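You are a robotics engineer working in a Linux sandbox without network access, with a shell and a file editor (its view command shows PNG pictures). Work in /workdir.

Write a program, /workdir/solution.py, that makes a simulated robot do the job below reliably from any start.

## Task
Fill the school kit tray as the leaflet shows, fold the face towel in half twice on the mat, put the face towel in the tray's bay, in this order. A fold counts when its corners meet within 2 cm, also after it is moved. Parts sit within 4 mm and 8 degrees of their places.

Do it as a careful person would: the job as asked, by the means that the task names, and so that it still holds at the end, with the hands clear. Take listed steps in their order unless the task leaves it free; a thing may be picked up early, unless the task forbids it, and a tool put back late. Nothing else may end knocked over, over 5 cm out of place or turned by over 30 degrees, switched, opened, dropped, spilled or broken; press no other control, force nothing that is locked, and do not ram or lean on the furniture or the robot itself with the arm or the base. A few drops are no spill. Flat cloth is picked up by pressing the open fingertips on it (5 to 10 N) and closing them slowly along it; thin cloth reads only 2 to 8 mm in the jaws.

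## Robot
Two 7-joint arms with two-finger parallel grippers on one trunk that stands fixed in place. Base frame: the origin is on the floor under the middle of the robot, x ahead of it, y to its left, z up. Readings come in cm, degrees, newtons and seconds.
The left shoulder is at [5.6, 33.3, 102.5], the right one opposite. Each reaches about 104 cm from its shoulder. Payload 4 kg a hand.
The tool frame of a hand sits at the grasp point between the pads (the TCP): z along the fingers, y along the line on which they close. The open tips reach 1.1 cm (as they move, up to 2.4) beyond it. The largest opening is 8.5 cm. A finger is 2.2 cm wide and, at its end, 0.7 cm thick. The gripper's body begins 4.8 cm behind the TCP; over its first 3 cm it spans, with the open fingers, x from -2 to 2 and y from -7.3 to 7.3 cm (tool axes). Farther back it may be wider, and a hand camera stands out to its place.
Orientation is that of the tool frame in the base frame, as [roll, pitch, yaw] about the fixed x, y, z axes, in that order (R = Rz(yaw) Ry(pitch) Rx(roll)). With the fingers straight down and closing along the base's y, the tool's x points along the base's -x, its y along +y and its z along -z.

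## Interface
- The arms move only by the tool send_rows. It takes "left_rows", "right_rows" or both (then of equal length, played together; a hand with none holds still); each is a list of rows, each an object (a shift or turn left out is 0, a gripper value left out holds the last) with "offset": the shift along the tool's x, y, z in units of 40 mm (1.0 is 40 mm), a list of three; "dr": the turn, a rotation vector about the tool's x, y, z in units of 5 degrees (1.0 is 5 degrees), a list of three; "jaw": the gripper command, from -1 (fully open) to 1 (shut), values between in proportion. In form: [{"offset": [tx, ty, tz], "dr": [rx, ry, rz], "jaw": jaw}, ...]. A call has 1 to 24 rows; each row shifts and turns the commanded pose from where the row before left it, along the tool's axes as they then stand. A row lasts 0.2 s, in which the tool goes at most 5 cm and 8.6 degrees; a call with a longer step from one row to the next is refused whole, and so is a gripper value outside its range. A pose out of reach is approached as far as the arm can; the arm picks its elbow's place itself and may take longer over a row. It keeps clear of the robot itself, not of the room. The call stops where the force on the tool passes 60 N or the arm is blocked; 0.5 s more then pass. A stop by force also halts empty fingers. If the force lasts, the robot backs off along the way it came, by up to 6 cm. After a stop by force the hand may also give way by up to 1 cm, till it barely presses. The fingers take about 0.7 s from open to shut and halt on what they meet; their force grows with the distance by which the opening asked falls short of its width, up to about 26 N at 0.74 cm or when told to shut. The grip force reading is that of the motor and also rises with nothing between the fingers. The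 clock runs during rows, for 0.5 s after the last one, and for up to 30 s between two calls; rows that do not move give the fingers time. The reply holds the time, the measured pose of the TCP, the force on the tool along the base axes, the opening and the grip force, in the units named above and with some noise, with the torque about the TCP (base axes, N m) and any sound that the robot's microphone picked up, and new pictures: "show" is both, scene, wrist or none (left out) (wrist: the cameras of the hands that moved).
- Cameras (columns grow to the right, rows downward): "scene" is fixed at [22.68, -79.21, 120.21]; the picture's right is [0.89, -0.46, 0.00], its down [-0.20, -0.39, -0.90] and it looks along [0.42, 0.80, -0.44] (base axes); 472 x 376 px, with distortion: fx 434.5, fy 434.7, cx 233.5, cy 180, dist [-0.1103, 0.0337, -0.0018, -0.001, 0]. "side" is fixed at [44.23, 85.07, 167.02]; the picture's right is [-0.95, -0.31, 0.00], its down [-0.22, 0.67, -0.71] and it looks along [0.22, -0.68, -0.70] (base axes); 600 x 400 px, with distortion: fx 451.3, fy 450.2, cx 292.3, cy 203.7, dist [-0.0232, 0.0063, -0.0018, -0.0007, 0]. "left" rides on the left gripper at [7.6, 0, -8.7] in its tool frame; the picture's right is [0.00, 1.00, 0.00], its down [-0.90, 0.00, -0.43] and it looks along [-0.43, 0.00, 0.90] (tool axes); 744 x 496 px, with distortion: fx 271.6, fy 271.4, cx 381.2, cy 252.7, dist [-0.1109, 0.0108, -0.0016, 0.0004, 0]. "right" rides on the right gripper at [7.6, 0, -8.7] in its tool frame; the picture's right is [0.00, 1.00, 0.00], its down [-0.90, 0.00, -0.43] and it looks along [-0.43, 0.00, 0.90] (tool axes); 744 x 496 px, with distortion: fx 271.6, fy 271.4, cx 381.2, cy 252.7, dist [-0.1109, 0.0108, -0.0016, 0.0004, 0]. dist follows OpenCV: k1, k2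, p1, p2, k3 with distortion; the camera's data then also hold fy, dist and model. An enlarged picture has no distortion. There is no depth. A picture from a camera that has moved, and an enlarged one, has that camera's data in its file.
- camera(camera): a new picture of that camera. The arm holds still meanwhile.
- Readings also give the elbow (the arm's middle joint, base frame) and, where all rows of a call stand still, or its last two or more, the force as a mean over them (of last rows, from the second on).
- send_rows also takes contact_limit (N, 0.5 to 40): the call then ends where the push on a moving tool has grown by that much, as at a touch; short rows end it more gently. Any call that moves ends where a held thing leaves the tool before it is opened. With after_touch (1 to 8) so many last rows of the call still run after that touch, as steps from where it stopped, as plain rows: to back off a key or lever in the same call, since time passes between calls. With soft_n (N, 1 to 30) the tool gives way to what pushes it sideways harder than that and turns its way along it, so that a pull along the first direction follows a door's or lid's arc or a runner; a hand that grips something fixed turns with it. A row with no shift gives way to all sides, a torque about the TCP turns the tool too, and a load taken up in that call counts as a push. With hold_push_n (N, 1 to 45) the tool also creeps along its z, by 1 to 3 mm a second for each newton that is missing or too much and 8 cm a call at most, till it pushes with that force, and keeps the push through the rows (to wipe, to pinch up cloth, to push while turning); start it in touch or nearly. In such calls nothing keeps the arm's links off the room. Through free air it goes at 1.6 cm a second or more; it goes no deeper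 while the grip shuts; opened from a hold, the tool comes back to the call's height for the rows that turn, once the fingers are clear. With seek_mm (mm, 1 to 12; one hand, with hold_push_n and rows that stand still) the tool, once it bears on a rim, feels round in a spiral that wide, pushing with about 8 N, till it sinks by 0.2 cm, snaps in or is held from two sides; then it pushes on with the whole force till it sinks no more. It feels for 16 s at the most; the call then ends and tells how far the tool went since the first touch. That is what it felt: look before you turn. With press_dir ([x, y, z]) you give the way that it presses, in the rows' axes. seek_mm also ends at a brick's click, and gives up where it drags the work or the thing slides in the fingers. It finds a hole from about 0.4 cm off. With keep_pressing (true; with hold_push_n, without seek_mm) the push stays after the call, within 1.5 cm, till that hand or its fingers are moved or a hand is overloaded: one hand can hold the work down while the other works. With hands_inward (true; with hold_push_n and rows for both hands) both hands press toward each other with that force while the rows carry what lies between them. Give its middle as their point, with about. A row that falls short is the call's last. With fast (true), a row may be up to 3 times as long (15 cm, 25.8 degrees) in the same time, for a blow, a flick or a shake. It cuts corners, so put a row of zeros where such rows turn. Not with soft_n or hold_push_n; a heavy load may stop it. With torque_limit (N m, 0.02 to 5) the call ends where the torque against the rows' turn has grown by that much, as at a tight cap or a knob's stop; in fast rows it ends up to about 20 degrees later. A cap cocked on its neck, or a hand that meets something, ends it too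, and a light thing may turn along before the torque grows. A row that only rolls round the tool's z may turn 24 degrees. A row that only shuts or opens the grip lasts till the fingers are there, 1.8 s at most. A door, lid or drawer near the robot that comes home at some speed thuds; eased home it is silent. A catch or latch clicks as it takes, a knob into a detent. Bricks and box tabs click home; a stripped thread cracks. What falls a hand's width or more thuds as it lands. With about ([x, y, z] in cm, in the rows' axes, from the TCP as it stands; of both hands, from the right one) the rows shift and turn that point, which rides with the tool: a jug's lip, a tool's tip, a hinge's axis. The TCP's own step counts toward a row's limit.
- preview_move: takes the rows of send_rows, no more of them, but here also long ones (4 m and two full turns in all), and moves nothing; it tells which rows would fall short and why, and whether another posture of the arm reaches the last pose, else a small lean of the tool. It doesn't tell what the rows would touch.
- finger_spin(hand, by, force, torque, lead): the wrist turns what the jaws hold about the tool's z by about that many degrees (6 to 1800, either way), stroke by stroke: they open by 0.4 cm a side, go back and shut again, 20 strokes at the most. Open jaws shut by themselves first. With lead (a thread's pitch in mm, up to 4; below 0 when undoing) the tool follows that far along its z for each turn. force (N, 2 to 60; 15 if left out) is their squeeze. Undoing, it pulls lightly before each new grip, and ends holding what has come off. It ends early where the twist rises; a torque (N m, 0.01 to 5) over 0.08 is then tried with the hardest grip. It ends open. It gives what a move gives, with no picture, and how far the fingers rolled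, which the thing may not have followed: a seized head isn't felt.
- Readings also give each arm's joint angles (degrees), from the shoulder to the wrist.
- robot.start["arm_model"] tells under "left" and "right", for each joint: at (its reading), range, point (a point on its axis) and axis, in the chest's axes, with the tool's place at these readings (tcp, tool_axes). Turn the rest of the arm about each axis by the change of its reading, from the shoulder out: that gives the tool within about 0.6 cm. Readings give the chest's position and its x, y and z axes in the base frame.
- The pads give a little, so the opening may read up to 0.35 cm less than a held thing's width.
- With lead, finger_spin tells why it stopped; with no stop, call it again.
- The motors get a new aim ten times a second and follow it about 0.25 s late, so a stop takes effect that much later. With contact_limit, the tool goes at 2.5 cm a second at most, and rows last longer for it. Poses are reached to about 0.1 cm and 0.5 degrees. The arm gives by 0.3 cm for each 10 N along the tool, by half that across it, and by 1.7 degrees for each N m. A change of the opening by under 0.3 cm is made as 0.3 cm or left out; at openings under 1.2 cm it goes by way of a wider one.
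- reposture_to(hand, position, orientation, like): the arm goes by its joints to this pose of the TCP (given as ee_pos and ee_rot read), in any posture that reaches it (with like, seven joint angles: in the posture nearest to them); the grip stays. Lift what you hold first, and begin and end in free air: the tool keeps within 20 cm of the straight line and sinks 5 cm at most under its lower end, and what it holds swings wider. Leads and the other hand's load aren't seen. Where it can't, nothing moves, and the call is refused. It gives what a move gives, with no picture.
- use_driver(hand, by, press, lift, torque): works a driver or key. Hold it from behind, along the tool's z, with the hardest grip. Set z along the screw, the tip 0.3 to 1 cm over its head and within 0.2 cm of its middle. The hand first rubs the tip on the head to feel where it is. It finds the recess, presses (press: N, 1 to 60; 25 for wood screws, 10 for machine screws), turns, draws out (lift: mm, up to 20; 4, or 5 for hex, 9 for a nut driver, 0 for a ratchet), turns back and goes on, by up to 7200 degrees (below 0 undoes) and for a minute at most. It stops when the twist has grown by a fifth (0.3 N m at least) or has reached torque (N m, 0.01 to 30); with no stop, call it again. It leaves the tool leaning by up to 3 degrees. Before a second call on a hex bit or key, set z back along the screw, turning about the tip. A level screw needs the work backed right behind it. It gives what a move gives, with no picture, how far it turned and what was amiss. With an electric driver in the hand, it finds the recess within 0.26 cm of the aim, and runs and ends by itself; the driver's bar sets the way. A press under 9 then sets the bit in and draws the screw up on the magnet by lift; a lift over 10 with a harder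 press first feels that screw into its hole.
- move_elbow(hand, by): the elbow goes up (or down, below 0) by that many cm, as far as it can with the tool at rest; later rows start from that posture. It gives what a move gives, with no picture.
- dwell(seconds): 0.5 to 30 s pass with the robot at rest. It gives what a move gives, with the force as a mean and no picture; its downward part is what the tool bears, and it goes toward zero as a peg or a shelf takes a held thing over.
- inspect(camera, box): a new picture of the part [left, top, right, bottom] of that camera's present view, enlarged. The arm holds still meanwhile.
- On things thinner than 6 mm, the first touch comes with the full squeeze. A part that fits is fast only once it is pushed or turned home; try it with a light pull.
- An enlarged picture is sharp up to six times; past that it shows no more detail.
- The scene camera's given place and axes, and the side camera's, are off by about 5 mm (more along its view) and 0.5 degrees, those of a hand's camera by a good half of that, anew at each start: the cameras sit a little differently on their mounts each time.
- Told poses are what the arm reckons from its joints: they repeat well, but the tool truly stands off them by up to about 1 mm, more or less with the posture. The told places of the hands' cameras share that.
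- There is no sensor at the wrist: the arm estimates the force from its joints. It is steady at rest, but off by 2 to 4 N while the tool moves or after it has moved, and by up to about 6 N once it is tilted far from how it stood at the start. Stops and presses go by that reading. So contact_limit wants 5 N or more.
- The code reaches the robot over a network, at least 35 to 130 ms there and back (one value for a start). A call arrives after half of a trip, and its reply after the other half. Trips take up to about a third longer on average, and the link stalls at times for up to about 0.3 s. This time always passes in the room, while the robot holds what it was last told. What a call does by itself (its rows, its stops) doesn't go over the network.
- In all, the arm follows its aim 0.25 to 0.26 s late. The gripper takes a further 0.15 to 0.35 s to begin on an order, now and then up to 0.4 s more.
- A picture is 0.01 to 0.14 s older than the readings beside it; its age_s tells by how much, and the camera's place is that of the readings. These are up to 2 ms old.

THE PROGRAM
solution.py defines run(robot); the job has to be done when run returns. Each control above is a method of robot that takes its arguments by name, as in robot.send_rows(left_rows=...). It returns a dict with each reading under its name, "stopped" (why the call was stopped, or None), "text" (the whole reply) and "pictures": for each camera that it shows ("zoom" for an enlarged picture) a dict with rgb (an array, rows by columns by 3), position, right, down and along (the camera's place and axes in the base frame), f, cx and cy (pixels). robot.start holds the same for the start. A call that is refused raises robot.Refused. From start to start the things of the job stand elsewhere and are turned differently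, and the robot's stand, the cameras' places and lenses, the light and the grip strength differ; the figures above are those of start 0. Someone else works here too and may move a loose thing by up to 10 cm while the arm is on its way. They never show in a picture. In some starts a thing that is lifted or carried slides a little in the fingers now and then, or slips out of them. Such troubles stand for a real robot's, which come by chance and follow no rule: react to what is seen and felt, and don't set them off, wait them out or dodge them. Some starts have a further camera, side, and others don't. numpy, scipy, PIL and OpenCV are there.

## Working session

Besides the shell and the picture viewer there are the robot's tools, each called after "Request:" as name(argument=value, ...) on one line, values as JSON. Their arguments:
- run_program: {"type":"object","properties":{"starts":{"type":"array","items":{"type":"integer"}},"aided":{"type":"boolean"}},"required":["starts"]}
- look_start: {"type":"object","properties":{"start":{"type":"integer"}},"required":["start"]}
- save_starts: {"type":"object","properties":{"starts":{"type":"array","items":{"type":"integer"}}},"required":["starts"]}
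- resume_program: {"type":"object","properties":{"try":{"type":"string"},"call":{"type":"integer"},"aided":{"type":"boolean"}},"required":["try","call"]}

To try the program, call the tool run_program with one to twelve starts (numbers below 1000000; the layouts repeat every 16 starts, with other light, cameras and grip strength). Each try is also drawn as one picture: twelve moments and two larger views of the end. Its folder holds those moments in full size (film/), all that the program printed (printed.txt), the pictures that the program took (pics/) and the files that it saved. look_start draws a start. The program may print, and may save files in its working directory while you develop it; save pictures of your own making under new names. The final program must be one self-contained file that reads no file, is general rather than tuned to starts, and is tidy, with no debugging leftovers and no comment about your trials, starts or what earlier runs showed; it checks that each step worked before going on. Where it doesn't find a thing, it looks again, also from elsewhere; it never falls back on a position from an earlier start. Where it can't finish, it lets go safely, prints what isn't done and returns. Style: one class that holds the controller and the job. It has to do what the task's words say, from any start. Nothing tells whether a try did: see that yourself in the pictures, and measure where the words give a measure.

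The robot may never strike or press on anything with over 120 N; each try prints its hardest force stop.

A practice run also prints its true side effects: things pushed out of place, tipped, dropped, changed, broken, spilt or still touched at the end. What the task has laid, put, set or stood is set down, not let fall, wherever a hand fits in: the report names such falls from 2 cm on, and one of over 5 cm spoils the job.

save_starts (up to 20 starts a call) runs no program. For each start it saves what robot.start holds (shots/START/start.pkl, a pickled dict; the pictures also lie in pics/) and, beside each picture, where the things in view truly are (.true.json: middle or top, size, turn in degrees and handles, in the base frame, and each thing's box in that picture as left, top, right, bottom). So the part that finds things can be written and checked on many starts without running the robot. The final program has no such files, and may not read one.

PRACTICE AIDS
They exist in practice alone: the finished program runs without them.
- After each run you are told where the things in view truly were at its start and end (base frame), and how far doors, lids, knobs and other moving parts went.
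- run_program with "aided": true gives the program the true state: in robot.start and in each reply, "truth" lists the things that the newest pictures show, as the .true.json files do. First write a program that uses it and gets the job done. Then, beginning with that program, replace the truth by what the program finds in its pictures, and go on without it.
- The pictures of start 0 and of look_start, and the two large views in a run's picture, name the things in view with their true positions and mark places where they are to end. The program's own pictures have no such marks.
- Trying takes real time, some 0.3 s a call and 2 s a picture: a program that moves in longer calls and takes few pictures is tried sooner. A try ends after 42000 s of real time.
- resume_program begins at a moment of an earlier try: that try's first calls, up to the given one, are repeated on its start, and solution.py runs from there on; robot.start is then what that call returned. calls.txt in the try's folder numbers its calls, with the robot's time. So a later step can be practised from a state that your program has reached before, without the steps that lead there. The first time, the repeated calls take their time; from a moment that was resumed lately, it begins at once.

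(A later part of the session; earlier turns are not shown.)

Request:
run_program(starts=[320,321,322,323,324,325,326,327,328,329,330,331], aided=true)

```text
start 320: the program ran to its end; ended at 767 s after 424 calls; force stops 0; side effects: none; picture: runs/052_start320/film.png
truly, at the start (base frame, cm): crayon box middle [63.2, 43.5, 77.7], turned 84.0 degrees; yellow squared notebook middle [75.3, 21.7, 80.6], turned -58.0 degrees; eraser middle [67.9, 23.2, 75.8], turned -79.0 degrees; pencil tube middle [59.0, 19.3, 78.0], turned -161.0 degrees; glue stick middle [66.3, 35.3, 77.2], turned -83.0 degrees; highlighter middle [61.1, 25.2, 77.5], turned -78.0 degrees; face towel middle [72.7, -2.7, 73.3], its own corners [[55.6, 11.4, 73.3], [58.6, -18.7, 73.4], [88.8, -16.3, 73.3], [85.9, 13.8, 73.6]], 100% lying open; mat top [71.6, 0.5, 73.0], turned -90.0 degrees; tray's bay top [65.6, -31.0, 73.4], turned -90.0 degrees; notebook stand middle [75.3, 21.7, 74.6], turned -58.0 degrees
truly, at the end (base frame, cm): crayon box middle [78.6, -25.4, 78.1], turned -90.0 degrees; yellow squared notebook middle [84.0, -31.1, 80.7], turned -90.0 degrees; eraser middle [83.8, -23.6, 76.2], turned -90.0 degrees; pencil tube middle [78.5, -33.1, 78.4], turned -134.0 degrees; glue stick middle [78.5, -38.3, 77.6], turned -51.0 degrees; highlighter middle [83.7, -38.6, 77.9], turned -91.0 degrees; face towel middle [66.4, -31.9, 74.7], its own corners [[58.4, -24.6, 74.3], [59.8, -25.0, 74.9], [59.8, -24.8, 75.9], [59.0, -24.3, 73.8]], 27% lying open; mat top [71.6, 0.5, 73.0], turned -90.0 degrees; tray's bay top [65.6, -31.0, 73.4], turned -90.0 degrees; left steel cupboard door middle [70.7, -78.8, 92.0], turned to 0.0 degrees (shut 0.0,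 open 105.0)
truly, parts that move: left steel cupboard door turns from 0 (shut) to 105 (open) degrees: 0 at the start, 0 to 0 on the way, 0 at the end
Done: the tray is filled, and the towel lies folded in its bay.

start 321: the program ran to its end; ended at 763 s after 436 calls; force stops 0; side effects: none; picture: runs/052_start321/film.png
truly, at the start (base frame, cm): crayon box middle [75.8, 33.5, 77.7], turned -37.0 degrees; yellow squared notebook middle [75.5, 17.6, 80.6], turned -102.0 degrees; eraser middle [65.7, 31.4, 75.8], turned -125.0 degrees; pencil tube middle [63.0, 19.2, 78.0], turned -68.0 degrees; glue stick middle [69.6, 28.6, 77.2], turned -91.0 degrees; highlighter middle [66.8, 36.1, 77.5], turned -115.0 degrees; face towel middle [72.4, -8.8, 73.3], its own corners [[55.9, 6.0, 73.3], [57.6, -24.2, 73.4], [88.0, -23.0, 73.3], [86.2, 7.1, 73.6]], 100% lying open; mat top [71.6, -4.5, 73.0], turned -90.0 degrees; tray's bay top [65.6, -36.0, 73.4], turned -90.0 degrees; notebook stand middle [75.5, 17.6, 74.6], turned -102.0 degrees
truly, at the end (base frame, cm): crayon box middle [78.2, -30.2, 78.1], turned -90.0 degrees; yellow squared notebook middle [83.7, -35.9, 80.7], turned -90.0 degrees; eraser middle [83.4, -28.4, 76.2], turned -90.0 degrees; pencil tube middle [78.2, -38.0, 78.4], turned -63.0 degrees; glue stick middle [78.2, -43.2, 77.6], turned -80.0 degrees; highlighter middle [83.4, -43.4, 77.9], turned -48.0 degrees; face towel middle [66.0, -36.8, 74.7], its own corners [[58.5, -29.6, 74.4], [58.4, -30.1, 74.9], [59.2, -29.8, 75.9], [58.7, -29.4, 73.8]], 27% lying open; mat top [71.6, -4.5, 73.0], turned -90.0 degrees; tray's bay top [65.3, -36.0, 73.4], turned -90.0 degrees; left steel cupboard door middle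 [70.7, -83.8, 92.0], turned to 0.0 degrees (shut 0.0, open 105.0); tall riser middle [18.0, 80.5, 79.0], turned 0.0 degrees; kit tray middle [70.3, -36.0, 74.7], turned -90.0 degrees
truly, parts that move: left steel cupboard door turns from 0 (shut) to 105 (open) degrees: 0 at the start, 0 to 0 on the way, 0 at the end
Done: the tray is filled, and the towel lies folded in its bay.

start 322: the program ran to its end; ended at 764 s after 434 calls; force stops 0; side effects: none; picture: runs/052_start322/film.png
truly, at the start (base frame, cm): crayon box middle [32.7, 72.0, 77.7], turned 179.0 degrees; yellow squared notebook middle [51.5, 68.9, 80.6], turned -42.0 degrees; eraser middle [28.1, 68.3, 75.8], turned -66.0 degrees; pencil tube middle [36.0, 51.7, 78.0], turned -53.0 degrees; glue stick middle [25.9, 58.4, 77.2], turned -82.0 degrees; highlighter middle [30.2, 62.4, 77.5], turned -19.0 degrees; face towel middle [55.1, 44.1, 73.3], its own corners [[32.9, 43.3, 73.3], [55.1, 22.8, 73.4], [76.1, 44.7, 73.3], [53.8, 64.8, 74.0]], 100% lying open; mat top [57.4, 43.9, 73.0], turned -45.0 degrees; tray's bay top [75.4, 17.4, 73.4], turned -45.0 degrees; notebook stand middle [51.5, 68.9, 74.6], turned -42.0 degrees; leaflet middle [81.2, 61.7, 86.3], turned -39.0 degrees
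truly, at the end (base frame, cm): crayon box middle [80.5, 30.3, 78.1], turned 135.0 degrees; yellow squared notebook middle [88.2, 30.5, 80.7], turned -45.0 degrees; eraser middle [82.7, 35.6, 76.2], turned -45.0 degrees; pencil tube middle [85.9, 25.2, 78.4], turned -132.0 degrees; glue stick middle [89.5, 21.5, 77.6], turned 165.0 degrees; highlighter middle [93.4, 24.9, 77.9], turned -90.0 degrees; face towel middle [76.0, 16.2, 74.9], its own corners [[66.5, 16.2, 75.8], [66.2, 16.6, 75.0], [65.3, 17.0, 74.4], [66.2, 17.3, 73.8]], 25% lying open; mat top [57.4, 43.9, 73.0], turned -45.0 degrees; tray's bay top [75.3, 17.3, 73.4], turned -45.0 degrees; notebook stand middle [51.5, 68.9, 74.6], turned -42.0 degrees; leaflet middle [81.2, 61.7, 86.3], turned -39.0 degrees
truly, parts that move: left steel cupboard door turns from 0 (shut) to 105 (open) degrees: 0 at the start, 0 to 0 on the way, 0 at the end
[1: something slipped out of the fingers] Done: the tray is filled, and the towel lies folded in its bay.

start 323: the program ran to its end; ended at 687 s after 379 calls; force stops 0; side effects: none; picture: runs/052_start323/film.png
truly, at the start (base frame, cm): crayon box middle [65.9, 22.9, 77.7], turned -142.0 degrees; yellow squared notebook middle [84.7, 19.8, 80.6], turned -121.0 degrees; eraser middle [76.1, 23.3, 75.8], turned -97.0 degrees; pencil tube middle [64.7, 15.3, 78.0], turned -20.0 degrees; glue stick middle [67.1, 31.4, 77.2], turned -101.0 degrees; highlighter middle [55.4, 26.0, 77.5], turned -110.0 degrees; face towel middle [72.0, -6.9, 73.3], its own corners [[58.3, 10.6, 73.3], [54.7, -19.4, 73.4], [84.8, -23.7, 73.3], [88.4, 6.3, 73.6]], 100% lying open; mat top [71.6, -4.5, 73.0], turned -90.0 degrees; tray's bay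 top [65.6, -36.0, 73.4], turned -90.0 degrees; tall riser middle [18.0, 80.5, 79.0], turned 0.0 degrees; purple notebook pack middle [17.5, 88.5, 83.9], turned 0.0 degrees; kit tray middle [70.6, -36.0, 74.7], turned -90.0 degrees
truly, at the end (base frame, cm): crayon box middle [78.5, -30.3, 78.1], turned 90.0 degrees; yellow squared notebook middle [84.0, -35.9, 80.7], turned -90.0 degrees; eraser middle [83.6, -28.3, 76.2], turned -90.0 degrees; pencil tube middle [78.6, -37.9, 78.4], turned -24.0 degrees; glue stick middle [78.5, -43.0, 77.6], turned -85.0 degrees; highlighter middle [83.7, -43.3, 77.9], turned -111.0 degrees; face towel middle [65.9, -36.7, 74.6], its own corners [[58.5, -28.8, 74.4], [58.6, -29.7, 75.4], [59.7, -29.8, 75.9], [58.7, -29.0, 73.8]], 26% lying open; mat top [71.6, -4.5, 73.0], turned -90.0 degrees; tray's bay top [65.6, -35.9, 73.4], turned -90.0 degrees; left steel cupboard door middle [70.7, -83.8, 92.0], turned to 0.0 degrees (shut 0.0, open 105.0); kit tray middle [70.6, -35.9, 74.7], turned -90.0 degrees
truly, parts that move: left steel cupboard door turns from 0 (shut) to 105 (open) degrees: 0 at the start, 0 to 0 on the way, 0 at the end
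Done: the tray is filled, and the towel lies folded in its bay.

start 324: the program ran to its end; ended at 766 s after 430 calls; force stops 0; side effects: none; picture: runs/052_start324/film.png
truly, at the start (base frame, cm): crayon box middle [75.8, 25.6, 77.7], turned 145.0 degrees; yellow squared notebook middle [73.8, 36.3, 80.6], turned -117.0 degrees; eraser middle [61.7, 43.8, 75.8], turned -84.0 degrees; pencil tube middle [64.0, 33.7, 78.0], turned -138.0 degrees; glue stick middle [65.6, 40.4, 77.2], turned -79.0 degrees; highlighter middle [67.6, 47.4, 77.5], turned -79.0 degrees; face towel middle [70.9, 3.6, 73.3], its own corners [[53.2, 17.0, 73.3], [57.5, -13.0, 73.4], [87.6, -9.2, 73.3], [83.3, 20.6, 73.6]], 100% lying open; mat top [71.6, 5.5, 73.0], turned -90.0 degrees; tray's bay top [65.6, -26.0, 73.4], turned -90.0 degrees; notebook stand middle [73.8, 36.3, 74.6], turned -117.0 degrees
truly, at the end (base frame, cm): crayon box middle [78.5, -20.3, 78.1], turned 91.0 degrees; yellow squared notebook middle [84.1, -25.8, 80.7], turned -90.0 degrees; eraser middle [83.7, -18.4, 76.2], turned -90.0 degrees; pencil tube middle [78.6, -27.9, 78.4], turned -138.0 degrees; glue stick middle [78.7, -33.0, 77.6], turned -111.0 degrees; highlighter middle [83.8, -33.3, 77.9], turned -133.0 degrees; face towel middle [66.5, -27.0, 74.6], its own corners [[58.8, -19.8, 74.4], [59.2, -20.0, 75.0], [60.1, -19.9, 75.9], [59.0, -19.8, 73.8]], 27% lying open; mat top [71.6, 5.5, 73.0], turned -90.0 degrees; tray's bay top [65.7, -25.9, 73.4], turned -90.0 degrees; left steel cupboard door middle [70.7, -73.8, 92.0], turned to 0.0 degrees (shut 0.0, open 105.0); notebook stand middle [73.8, 36.3, 74.6], turned -117.0 degrees
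truly, parts that move: left steel cupboard door turns from 0 (shut) to 105 (open) degrees: 0 at the start, 0 to 0 on the way, 0 at the end
Done: the tray is filled, and the towel lies folded in its bay.

start 325: the program ran to its end; ended at 767 s after 424 calls; force stops 0; side effects: none; picture: runs/052_start325/film.png
truly, at the start (base frame, cm): crayon box middle [75.2, 49.1, 77.7], turned -162.0 degrees; yellow squared notebook middle [70.4, 36.2, 80.6], turned -109.0 degrees; eraser middle [61.9, 45.5, 75.8], turned -98.0 degrees; pencil tube middle [59.9, 54.2, 78.0], turned 66.0 degrees; glue stick middle [66.1, 44.6, 77.2], turned -92.0 degrees; highlighter middle [69.6, 49.3, 77.5], turned -86.0 degrees; face towel middle [71.3, 8.2, 73.3], its own corners [[55.7, 24.0, 73.3], [55.6, -6.3, 73.4], [86.0, -6.9, 73.3], [86.0, 23.3, 73.6]], 100% lying open; mat top [71.6, 10.5, 73.0], turned -90.0 degrees; tray's bay top [65.6, -21.0, 73.4], turned -90.0 degrees; tall riser middle [18.0, 95.5, 79.0], turned 0.0 degrees; purple notebook pack middle [17.5, 103.5, 83.9], turned 0.0 degrees; tall riser middle [4.0, 95.5, 79.0], turned 0.0 degrees; blue notebook pack middle [17.5, 109.5, 83.9], turned 0.0 degrees; kit tray middle [70.6, -21.0, 74.7], turned -90.0 degrees
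truly, at the end (base frame, cm): crayon box middle [78.4, -15.0, 78.1], turned 90.0 degrees; yellow squared notebook middle [83.9, -20.6, 80.7], turned -90.0 degrees; eraser middle [83.6, -13.1, 76.2], turned -90.0 degrees; pencil tube middle [78.5, -22.7, 78.4], turned 30.0 degrees; glue stick middle [78.5, -28.0, 77.6], turned -103.0 degrees; highlighter middle [83.7, -28.3, 77.9], turned -45.0 degrees; face towel middle [65.3, -22.3, 74.7], its own corners [[57.9, -15.0, 74.3], [58.3, -15.1, 74.9], [58.9, -14.5, 75.7], [58.2, -14.5, 73.8]], 27% lying open; mat top [71.6, 10.5, 73.0], turned -90.0 degrees; tray's bay top [65.5, -20.8, 73.4], turned -90.0 degrees; left steel cupboard door middle [70.7, -68.8, 92.0], turned to 0.0 degrees (shut 0.0, open 105.0); notebook stand middle [70.4, 36.2, 74.6], turned -109.0 degrees
truly, parts that move: left steel cupboard door turns from 0 (shut) to 105 (open) degrees: 0 at the start, 0 to 0 on the way, 0 at the end
Done: the tray is filled, and the towel lies folded in its bay.

start 326: the program ran to its end; ended at 633 s after 373 calls; force stops 0; side effects: none; picture: runs/052_start326/film.png
truly, at the start (base frame, cm): crayon box middle [53.0, 69.4, 77.7], turned 141.0 degrees; yellow squared notebook middle [40.2, 57.6, 80.6], turned -25.0 degrees; eraser middle [37.1, 71.1, 75.8], turned -19.0 degrees; pencil tube middle [18.7, 75.2, 78.0], turned 155.0 degrees; glue stick middle [27.8, 58.9, 77.2], turned -82.0 degrees; highlighter middle [26.6, 66.8, 77.5], turned -57.0 degrees; face towel middle [58.3, 46.1, 73.3], its own corners [[36.2, 46.6, 73.3], [57.2, 24.9, 73.4], [79.4, 45.5, 73.3], [58.5, 67.2, 73.6]], 100% lying open; mat top [57.4, 43.9, 73.0], turned -45.0 degrees; tray's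 bay top [75.4, 17.4, 73.4], turned -45.0 degrees; notebook stand middle [40.2, 57.6, 74.6], turned -25.0 degrees
truly, at the end (base frame, cm): crayon box middle [80.7, 30.2, 78.1], turned 135.0 degrees; yellow squared notebook middle [88.4, 30.3, 80.7], turned -45.0 degrees; eraser middle [83.0, 35.3, 76.2], turned -45.0 degrees; pencil tube middle [86.1, 25.1, 78.4], turned 170.0 degrees; glue stick middle [89.7, 21.4, 77.6], turned 167.0 degrees; highlighter middle [93.4, 24.8, 77.9], turned -91.0 degrees; face towel middle [76.0, 16.9, 74.7], its own corners [[66.2, 16.6, 75.8], [66.1, 16.8, 75.0], [65.6, 17.1, 74.4], [65.5, 17.1, 73.8]], 26% lying open; mat top [57.4, 43.9, 73.0], turned -45.0 degrees; tray's bay top [75.5, 17.2, 73.4], turned -45.0 degrees; notebook stand middle [40.2, 57.6, 74.6], turned -25.0 degrees; leaflet middle [82.0, 58.3, 86.3], turned -50.0 degrees
truly, parts that move: left steel cupboard door turns from 0 (shut) to 105 (open) degrees: 0 at the start, 0 to 0 on the way, 0 at the end
Done: the tray is filled, and the towel lies folded in its bay.

start 327: the program ran to its end; ended at 617 s after 357 calls; force stops 0; side effects: none; picture: runs/052_start327/film.png
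truly, at the start (base frame, cm): crayon box middle [37.3, 51.1, 77.7], turned 96.0 degrees; yellow squared notebook middle [45.6, 67.7, 80.6], turned -8.0 degrees; eraser middle [30.1, 75.1, 75.8], turned -47.0 degrees; pencil tube middle [32.7, 61.6, 78.0], turned -121.0 degrees; glue stick middle [24.0, 54.2, 77.2], turned -35.0 degrees; highlighter middle [25.8, 71.3, 77.5], turned -47.0 degrees; face towel middle [58.3, 41.8, 73.3], its own corners [[36.3, 39.0, 73.3], [60.3, 20.6, 73.4], [79.2, 44.4, 73.3], [55.2, 62.7, 73.6]], 100% lying open; mat top [57.4, 43.9, 73.0], turned -45.0 degrees; tray's bay top [75.4, 17.4, 73.4], turned -45.0 degrees; notebook stand middle [45.6, 67.7, 74.6], turned -8.0 degrees
truly, at the end (base frame, cm): crayon box middle [80.4, 30.7, 78.1], turned 136.0 degrees; yellow squared notebook middle [88.3, 30.6, 80.7], turned -45.0 degrees; eraser middle [82.7, 35.7, 76.2], turned -45.0 degrees; pencil tube middle [85.9, 25.3, 78.4], turned -178.0 degrees; glue stick middle [89.6, 21.7, 77.6], turned -160.0 degrees; highlighter middle [93.4, 25.1, 77.9], turned 36.0 degrees; face towel middle [76.0, 16.7, 74.6], its own corners [[66.4, 16.3, 75.6], [66.2, 16.9, 74.9], [65.6, 17.0, 74.3], [65.3, 16.4, 73.8]], 26% lying open; mat top [57.4, 43.9, 73.0], turned -45.0 degrees; tray's bay top [75.4, 17.5, 73.4], turned -45.0 degrees; notebook stand middle [45.6, 67.7, 74.6], turned -8.0 degrees; leaflet middle [78.9, 60.8, 86.3], turned -46.0 degrees
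truly, parts that move: left steel cupboard door turns from 0 (shut) to 105 (open) degrees: 0 at the start, 0 to 0 on the way, 0 at the end
[towel: not all layers of the towel are in the fingers] Done: the tray is filled, and the towel lies folded in its bay.

start 328: the program ran to its end; ended at 706 s after 405 calls; force stops 0; side effects: none; picture: runs/052_start328/film.png
truly, at the start (base frame, cm): crayon box middle [63.8, 20.7, 77.7], turned 142.0 degrees; yellow squared notebook middle [71.6, 23.4, 80.6], turned -82.0 degrees; eraser middle [77.5, 32.2, 75.8], turned -125.0 degrees; pencil tube middle [57.6, 45.5, 78.0], turned 17.0 degrees; glue stick middle [64.4, 26.9, 77.2], turned -89.0 degrees; highlighter middle [61.2, 32.6, 77.5], turned -94.0 degrees; face towel middle [71.2, -1.7, 73.3], its own corners [[52.7, 10.5, 73.3], [58.9, -19.1, 73.4], [88.7, -13.4, 73.6], [82.5, 16.1, 73.6]], 100% lying open; mat top [71.6, 0.5, 73.0], turned -90.0 degrees; tray's bay top [65.6, -31.0, 73.4], turned -90.0 degrees; tall riser middle [18.0, 85.5, 79.0], turned 0.0 degrees; purple notebook pack middle [17.5, 93.5, 83.9], turned 0.0 degrees
truly, at the end (base frame, cm): crayon box middle [78.1, -25.2, 78.1], turned 90.0 degrees; yellow squared notebook middle [83.7, -30.8, 80.7], turned -90.0 degrees; eraser middle [83.4, -23.3, 76.2], turned -90.0 degrees; pencil tube middle [78.2, -33.0, 78.4], turned -101.0 degrees; glue stick middle [78.2, -38.1, 77.6], turned -73.0 degrees; highlighter middle [83.4, -38.4, 77.9], turned -89.0 degrees; face towel middle [66.1, -32.2, 74.7], its own corners [[58.1, -24.9, 74.4], [59.7, -25.1, 74.9], [59.5, -24.9, 75.9], [58.5, -24.7, 73.8]], 27% lying open; mat top [71.6, 0.5, 73.0], turned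 -90.0 degrees; tray's bay top [65.3, -30.9, 73.4], turned -90.0 degrees; left steel cupboard door middle [70.7, -78.8, 92.0], turned to 0.0 degrees (shut 0.0, open 105.0)
truly, parts that move: left steel cupboard door turns from 0 (shut) to 105 (open) degrees: 0 at the start, 0 to 0 on the way, 0 at the end
Done: the tray is filled, and the towel lies folded in its bay.

start 329: the program ran to its end; ended at 842 s after 482 calls; force stops 0; side effects: none; picture: runs/052_start329/film.png
truly, at the start (base frame, cm): crayon box middle [29.1, 71.6, 77.7], turned -64.0 degrees; yellow squared notebook middle [47.2, 74.9, 80.6], turned -84.0 degrees; eraser middle [25.5, 65.9, 75.8], turned -77.0 degrees; pencil tube middle [42.6, 63.5, 78.0], turned 87.0 degrees; glue stick middle [34.9, 58.6, 77.2], turned -74.0 degrees; highlighter middle [22.2, 62.5, 77.5], turned -50.0 degrees; face towel middle [60.6, 45.9, 73.3], its own corners [[38.5, 44.1, 73.3], [61.5, 24.6, 73.4], [81.6, 47.3, 73.3], [58.6, 66.9, 73.6]], 100% lying open; mat top [57.4, 43.9, 73.0], turned -45.0 degrees; tray's bay top [75.4, 17.4, 73.4], turned -45.0 degrees; notebook stand middle [47.2, 74.9, 74.6], turned -84.0 degrees
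truly, at the end (base frame, cm): crayon box middle [80.5, 30.7, 78.1], turned -44.0 degrees; yellow squared notebook middle [88.4, 30.5, 80.7], turned -45.0 degrees; eraser middle [82.9, 35.6, 76.2], turned -45.0 degrees; pencil tube middle [86.0, 25.2, 78.4], turned 126.0 degrees; glue stick middle [89.5, 21.7, 77.6], turned -148.0 degrees; highlighter middle [93.4, 25.1, 77.9], turned -16.0 degrees; face towel middle [76.7, 16.9, 74.7], its own corners [[67.0, 15.9, 76.6], [67.0, 17.8, 76.3], [66.9, 17.3, 75.4], [66.7, 17.3, 74.8]], 26% lying open; mat top [57.4, 43.9, 73.0], turned -45.0 degrees; tray's bay top [75.4, 17.5, 73.4], turned -45.0 degrees; notebook stand middle [47.2, 74.9, 74.6], turned -84.0 degrees
truly, parts that move: left steel cupboard door turns from 0 (shut) to 105 (open) degrees: 0 at the start, 0 to 0 on the way, 0 at the end
[2: the highlighter is not where it was] [5: something slipped out of the fingers] [unwind] [towel: the towel is not where it was] [towel: not all layers of the towel are in the fingers] Done: the tray is filled, and the towel lies folded in its bay.

start 330: the program ran to its end; ended at 729 s after 423 calls; force stops 0; side effects: none; picture: runs/052_start330/film.png
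truly, at the start (base frame, cm): crayon box middle [61.7, 32.2, 77.7], turned -85.0 degrees; yellow squared notebook middle [77.4, 20.4, 80.6], turned -113.0 degrees; eraser middle [71.9, 36.0, 75.8], turned -119.0 degrees; pencil tube middle [66.2, 23.7, 78.0], turned -22.0 degrees; glue stick middle [55.7, 17.4, 77.2], turned -90.0 degrees; highlighter middle [67.0, 36.2, 77.5], turned -79.0 degrees; face towel middle [70.7, -7.5, 73.3], its own corners [[56.2, 9.3, 73.3], [54.0, -20.9, 73.4], [84.3, -23.6, 73.3], [86.4, 6.5, 73.6]], 100% lying open; mat top [71.6, -4.5, 73.0], turned -90.0 degrees; tray's bay top [65.6, -36.0, 73.4], turned -90.0 degrees; tall riser middle [18.0, 80.5, 79.0], turned 0.0 degrees; purple notebook pack middle [17.5, 88.5, 83.9], turned 0.0 degrees; kit tray middle [70.6, -36.0, 74.7], turned -90.0 degrees; blue notebook pack middle [17.5, 94.5, 83.9], turned 0.0 degrees
truly, at the end (base frame, cm): crayon box middle [78.5, -30.1, 78.1], turned -90.0 degrees; yellow squared notebook middle [84.1, -35.8, 80.7], turned -90.0 degrees; eraser middle [83.8, -28.3, 76.2], turned -90.0 degrees; pencil tube middle [78.6, -37.7, 78.4], turned -22.0 degrees; glue stick middle [78.7, -43.0, 77.6], turned -59.0 degrees; highlighter middle [83.8, -43.3, 77.9], turned 9.0 degrees; face towel middle [66.1, -37.2, 74.7], its own corners [[58.8, -29.3, 74.3], [59.4, -30.0, 74.9], [59.9, -29.6, 75.9], [59.2, -29.3, 73.8]], 27% lying open; mat top [71.6, -4.5, 73.0], turned -90.0 degrees; tray's bay top [65.7, -35.9, 73.4], turned -90.0 degrees; left steel cupboard door middle [70.7, -83.8, 92.0], turned to 0.0 degrees (shut 0.0, open 105.0); tall riser middle [18.0, 80.5, 79.0], turned 0.0 degrees; kit tray middle [70.7, -35.9, 74.7], turned -90.0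 degrees
truly, parts that move: left steel cupboard door turns from 0 (shut) to 105 (open) degrees: 0 at the start, 0 to 0 on the way, 0 at the end
Done: the tray is filled, and the towel lies folded in its bay.

start 331: the program ran to its end; ended at 979 s after 549 calls; force stops 0; side effects: none; picture: runs/052_start331/film.png
truly, at the start (base frame, cm): crayon box middle [64.8, 43.5, 77.7], turned -84.0 degrees; yellow squared notebook middle [70.9, 23.9, 80.6], turned -81.0 degrees; eraser middle [71.4, 41.3, 75.8], turned -68.0 degrees; pencil tube middle [74.0, 34.9, 78.0], turned -160.0 degrees; glue stick middle [58.8, 29.3, 77.2], turned -101.0 degrees; highlighter middle [59.7, 38.6, 77.5], turned -55.0 degrees; face towel middle [73.8, 0.2, 73.4], its own corners [[57.4, 15.0, 73.3], [59.1, -15.1, 73.4], [88.8, -14.1, 75.0], [87.5, 16.1, 74.1]], 100% lying open; mat top [71.6, 0.5, 73.0], turned -90.0 degrees; tray's bay top [65.6, -31.0, 73.4], turned -90.0 degrees; tall riser middle [18.0, 85.5, 79.0], turned 0.0 degrees; purple notebook pack middle [17.5, 93.5, 83.9], turned 0.0 degrees; blue notebook pack middle [17.5, 99.5, 83.9], turned 0.0 degrees; tall riser middle [4.0, 85.5, 79.0], turned 0.0 degrees; red notebook pack middle [4.5, 93.5, 83.9], turned 0.0 degrees
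truly, at the end (base frame, cm): crayon box middle [78.4, -25.3, 78.1], turned 90.0 degrees; yellow squared notebook middle [83.9, -30.9, 80.7], turned -90.0 degrees; eraser middle [83.6, -23.4, 76.2], turned -90.0 degrees; pencil tube middle [78.5, -33.0, 78.4], turned 102.0 degrees; glue stick middle [78.4, -38.2, 77.6], turned 32.0 degrees; highlighter middle [83.6, -38.5, 77.9], turned -91.0 degrees; face towel middle [65.6, -31.8, 74.7], its own corners [[58.3, -24.0, 74.3], [58.5, -24.7, 74.9], [59.2, -24.5, 75.9], [58.9, -23.8, 73.8]], 27% lying open; mat top [71.6, 0.5, 73.0], turned -90.0 degrees; tray's bay top [65.5, -31.0, 73.4], turned -90.0 degrees; left steel cupboard door middle [70.7, -78.8, 92.0], turned to 0.0 degrees (shut 0.0, open 105.0)
truly, parts that move: left steel cupboard door turns from 0 (shut) to 105 (open) degrees: 0 at the start, 0 to 0 on the way, 0 at the end
[5: something slipped out of the fingers] [5: something slipped out of the fingers] Done: the tray is filled, and the towel lies folded in its bay.
```

```bash
cd /workdir; python ts4.py 052; python ts7.py 052 | grep -A1 "329\|327"; grep -n "==\|TROUBLE\|PINCH\|CLAMP\|Failed\|Moved\|Slipped\|RESULT" runs/052_start329/log.txt | cut -c1-170 | sed -n 1,120p
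```

```text
052 320 L0  f1 [ 0.3  0.1][ 2.1 -0.1] n1 | f2 [ 0.3  0.3][-1.0  0.2][-0.8  0.4] 1.3 | 1.1 | [ 0.6 -0.3][-0.8 -0.7][-0.8 -0.5] 1.5 w 0.8 0.64 0.64 0.96
052 321 L1  f1 [ 0.0 -0.2][ 1.8 -0.1] n1 | f2 [-0.0  0.1][-0.0  0.2][-0.4  0.3] 0.5 | 0.8 | [ 0.2 -0.2][ 0.3 -0.7][-0.5 -0.4] 0.9 w 0.72 0.68 0.68 1.01
052 322 L2  f1 [-0.0 -0.3][ 1.9 -0.4] n1 | f2 [-0.0 -0.1][-0.4 -0.6][-0.8 -1.2] 1.5 | 1.3 | [ 0.4  0.9][-0.5  0.5][-1.0  0.5] 1.4 w 0.8 0.68 0.68 1.05
052 323 L3  f1 [ 0.1  0.1][ 1.8  0.5] n1 | f2 [ 0.1  0.3][ 0.0  0.2][-0.9 -0.1] 1.1 | 0.9 | [ 0.2  0.2][ 0.1 -0.7][-1.0 -0.8] 1.6 w 0.77 0.67 0.67 0.93
052 324 L4  f1 [ 0.0 -0.2][ 1.8  0.3] n1 | f2 [ 0.0  0.0][-0.4  0.2][-0.9  0.2] 0.9 | 0.7 | [ 0.2  0.0][-0.2 -0.2][-1.1 -0.1] 1.3 w 0.83 0.76 0.72 1.01
052 325 L5  f1 [ 0.1 -0.4][ 1.8 -0.3] n1 | f2 [ 0.1 -0.2][-0.4  0.0][-0.6  0.5] 1.0 | 1.2 | [ 0.3 -0.5][-0.1 -0.6][-0.7 -0.0] 1.1 w 0.8 0.73 0.73 1.05
052 326 L6  f1 [-0.1 -0.0][ 1.8 -0.1] n1 | f2 [-0.1  0.1][-0.4  0.1][ 0.0  0.0] 0.4 | 0.8 | [-0.1 -0.1][-0.6 -0.2][-0.9 -0.1] 0.9 w 0.96 0.92 0.92 0.92
052 327 L7  f1 [-0.1 -0.4][ 1.4  0.3] n2 | f2 [-0.0 -0.4][-0.1 -0.4][-0.3 -0.5] 0.6 | 0.4 | [ 0.2 -0.6][-0.3 -1.0][-0.9 -0.7] 1.1 w 0.43 0.79 0.6 0.53 1.08
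052 328 L8  f1 [ 0.2  0.0][ 2.3 -0.1] n1 | f2 [ 0.2  0.2][-1.3  0.3][-0.8  0.4] 1.4 | 1.3 | [ 0.4 -0.2][-1.2 -0.4][-1.0 -0.2] 1.6 w 0.91 0.72 0.72 0.99
052 329 L9  f1 [-0.1  0.2][ 0.8 -0.1] n3 | f2 [-0.1  0.4][ 0.6  0.4][-0.5  1.3] 1.5 | 1.8 | [-0.1 -0.1][ 0.1 -0.6][-1.2  0.8] 1.9 w 0.71 0.48 0.48 0.65 0.41 0.99 0.88 0.88 0.95
052 330 L10 f1 [ 0.3  0.2][ 1.9 -0.1] n1 | f2 [ 0.3  0.3][-0.3  0.0][-0.7  0.4] 1.0 | 0.7 | [ 0.4 -0.0][-0.2 -0.7][-0.7 -0.3] 1.1 w 0.8 0.72 0.72 0.96
052 331 L11 f1 [ 0.4  0.1][ 2.1  0.3] n1 | f2 [ 0.3  0.2][ 0.1  0.3][-0.3  0.2] 0.6 | 0.8 | [ 0.6 -0.2][ 0.4 -0.9][-0.3 -0.7] 1.0 w 0.72 0.65 0.65 0.96
hand -1 8 median [ 0.2  0.2 -0.3  0.2 -0.7  0.3  0.4 -0.2 -0.1 -0.7 -0.7 -0.4] sd [ 0.1  0.2  0.5  0.1  0.2  0.2  0.2  0.2  0.5  0.2  0.3  0.3]
hand 1 4 median [-0.0 -0.0 -0.2 -0.1 -0.4 -0.3  0.1 -0.1 -0.4 -0.4 -1.0  0.2] sd [ 0.0  0.3  0.4  0.4  0.3  0.9  0.2  0.5  0.3  0.5  0.1  0.6]
052 327 L7  left [-18.95  24.     0.  ] [-0.17  0.   -0.98] -45.00000000000001
    first [-0.0 -0.4][-0.1 -0.4][-0.3 -0.5] slid [ 0.4  0.0][ 0.3  0.1][ 0.2  0.3] clamp [ 0.1 -0.2][ 0.0  0.0][-0.2  0.1] laid [ 0.0 -0.4][-0.3 -0.3][-0.7 -0.1] end [ 0.2 -0.6][-0.3 -1.0][-0.9 -0.7] [0.   1.72 0.  ]
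--
052 329 L9  left [-18.9  24.    0. ] [-0.17  0.   -0.98] -45.000000000000014
    first [-0.1  0.4][ 0.6  0.4][-0.6  1.3] slid [-0.0  0.4][ 0.7  0.2][-0.6  1.5] clamp [-0.1  0.5][ 0.7  0.4][-0.7  1.7] laid [-0.3  0.3][-0.1  0.1][-1.2  1.4] end [-0.1 -0.1][ 0.1 -0.6][-1.2  0.8] [-0.    0.91  0.  ]
21:== calibrate real 52
31:== calibrate real 85
41:== survey real 103
60:== shift real 191
82:== take notebook real 291
99:== insert real 329
132:== check seat real 420
141:RESULT notebook [80.6  22.92 73.4 ] yaw 45.7 tilt 0.0 | centre err [0.   0.02 0.  ] true tilt 90 yaw -44.0
145:== take eraser real 447
162:== stand down real 485
181:== take eraser real 551
197:== insert real 589
227:== check seat real 656
236:RESULT eraser [75.06 27.99 73.4 ] yaw 45.5 tilt 0.0 | centre err [-0.04 -0.01  0.  ] true tilt 0 yaw -45.0
240:== take highlighter real 678
256:== stand down real 722
275:== take highlighter real 806
292:    raise Moved(part)
293:<run_path>.Moved: the highlighter is not where it was
295:== recover the highlighter is not where it was real 820
303:== examine highlighter [67.27 11.5  77.92] real 843
319:== take highlighter real 890
334:== insert real 940
364:== check seat real 1012
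373:RESULT highlighter [85.65 17.59 73.4 ] yaw 45.7 tilt 0.0 | centre err [0.05 0.09 0.  ] true tilt 0 yaw -15.0
377:== take crayon box real 1042
393:== insert real 1099
424:== check seat real 1207
433:RESULT crayon box [72.74 23.   73.4 ] yaw 45.7 tilt 0.0 | centre err [0.04 0.   0.05] true tilt 0 yaw -44.0
437:== take pencil tube real 1230
452:== insert real 1263
483:== check seat real 1346
492:RESULT pencil tube [78.19 17.64 73.4 ] yaw 45.7 tilt 0.0 | centre err [-0.01  0.14  0.  ] true tilt 0 yaw 127.0
496:== take glue stick real 1368
511:== insert real 1401
540:    raise Slipped('something slipped out of the fingers')
541:<run_path>.Slipped: something slipped out of the fingers
543:== recover something slipped out of the fingers real 1405
558:== examine glue stick [36.22 57.39 77.23] real 1447
571:== take glue stick real 1492
587:== insert real 1548
590:== unwind real 1566
631:== check seat real 1687
640:RESULT glue stick [81.84 14.11 73.4 ] yaw 45.7 tilt 0.0 | centre err [0.14 0.01 0.05] true tilt 0 yaw -147.0
641:== right notebook real 1696
651:== shift real 1721
674:== see towel real 1814
700:PINCH [0.41, 0.41]
733:== see towel real 2036
755:PINCH [0.71]
779:    raise Failed('the towel is not where it was')
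780:<run_path>.Failed: the towel is not where it was
782:TROUBLE the towel is not where it was
790:== see towel real 2318
810:PINCH [0.65]
834:    raise Slipped('not all layers of the towel are in the fingers')
835:<run_path>.Slipped: not all layers of the towel are in the fingers
837:TROUBLE not all layers of the towel are in the fingers
845:== see towel real 2509
865:PINCH [0.99]
884:== see towel real 2687
895:== see towel real 2711
912:== see towel real 2834
926:CLAMP 0.95
945:== see towel real 3064
956:== end real 3082
```

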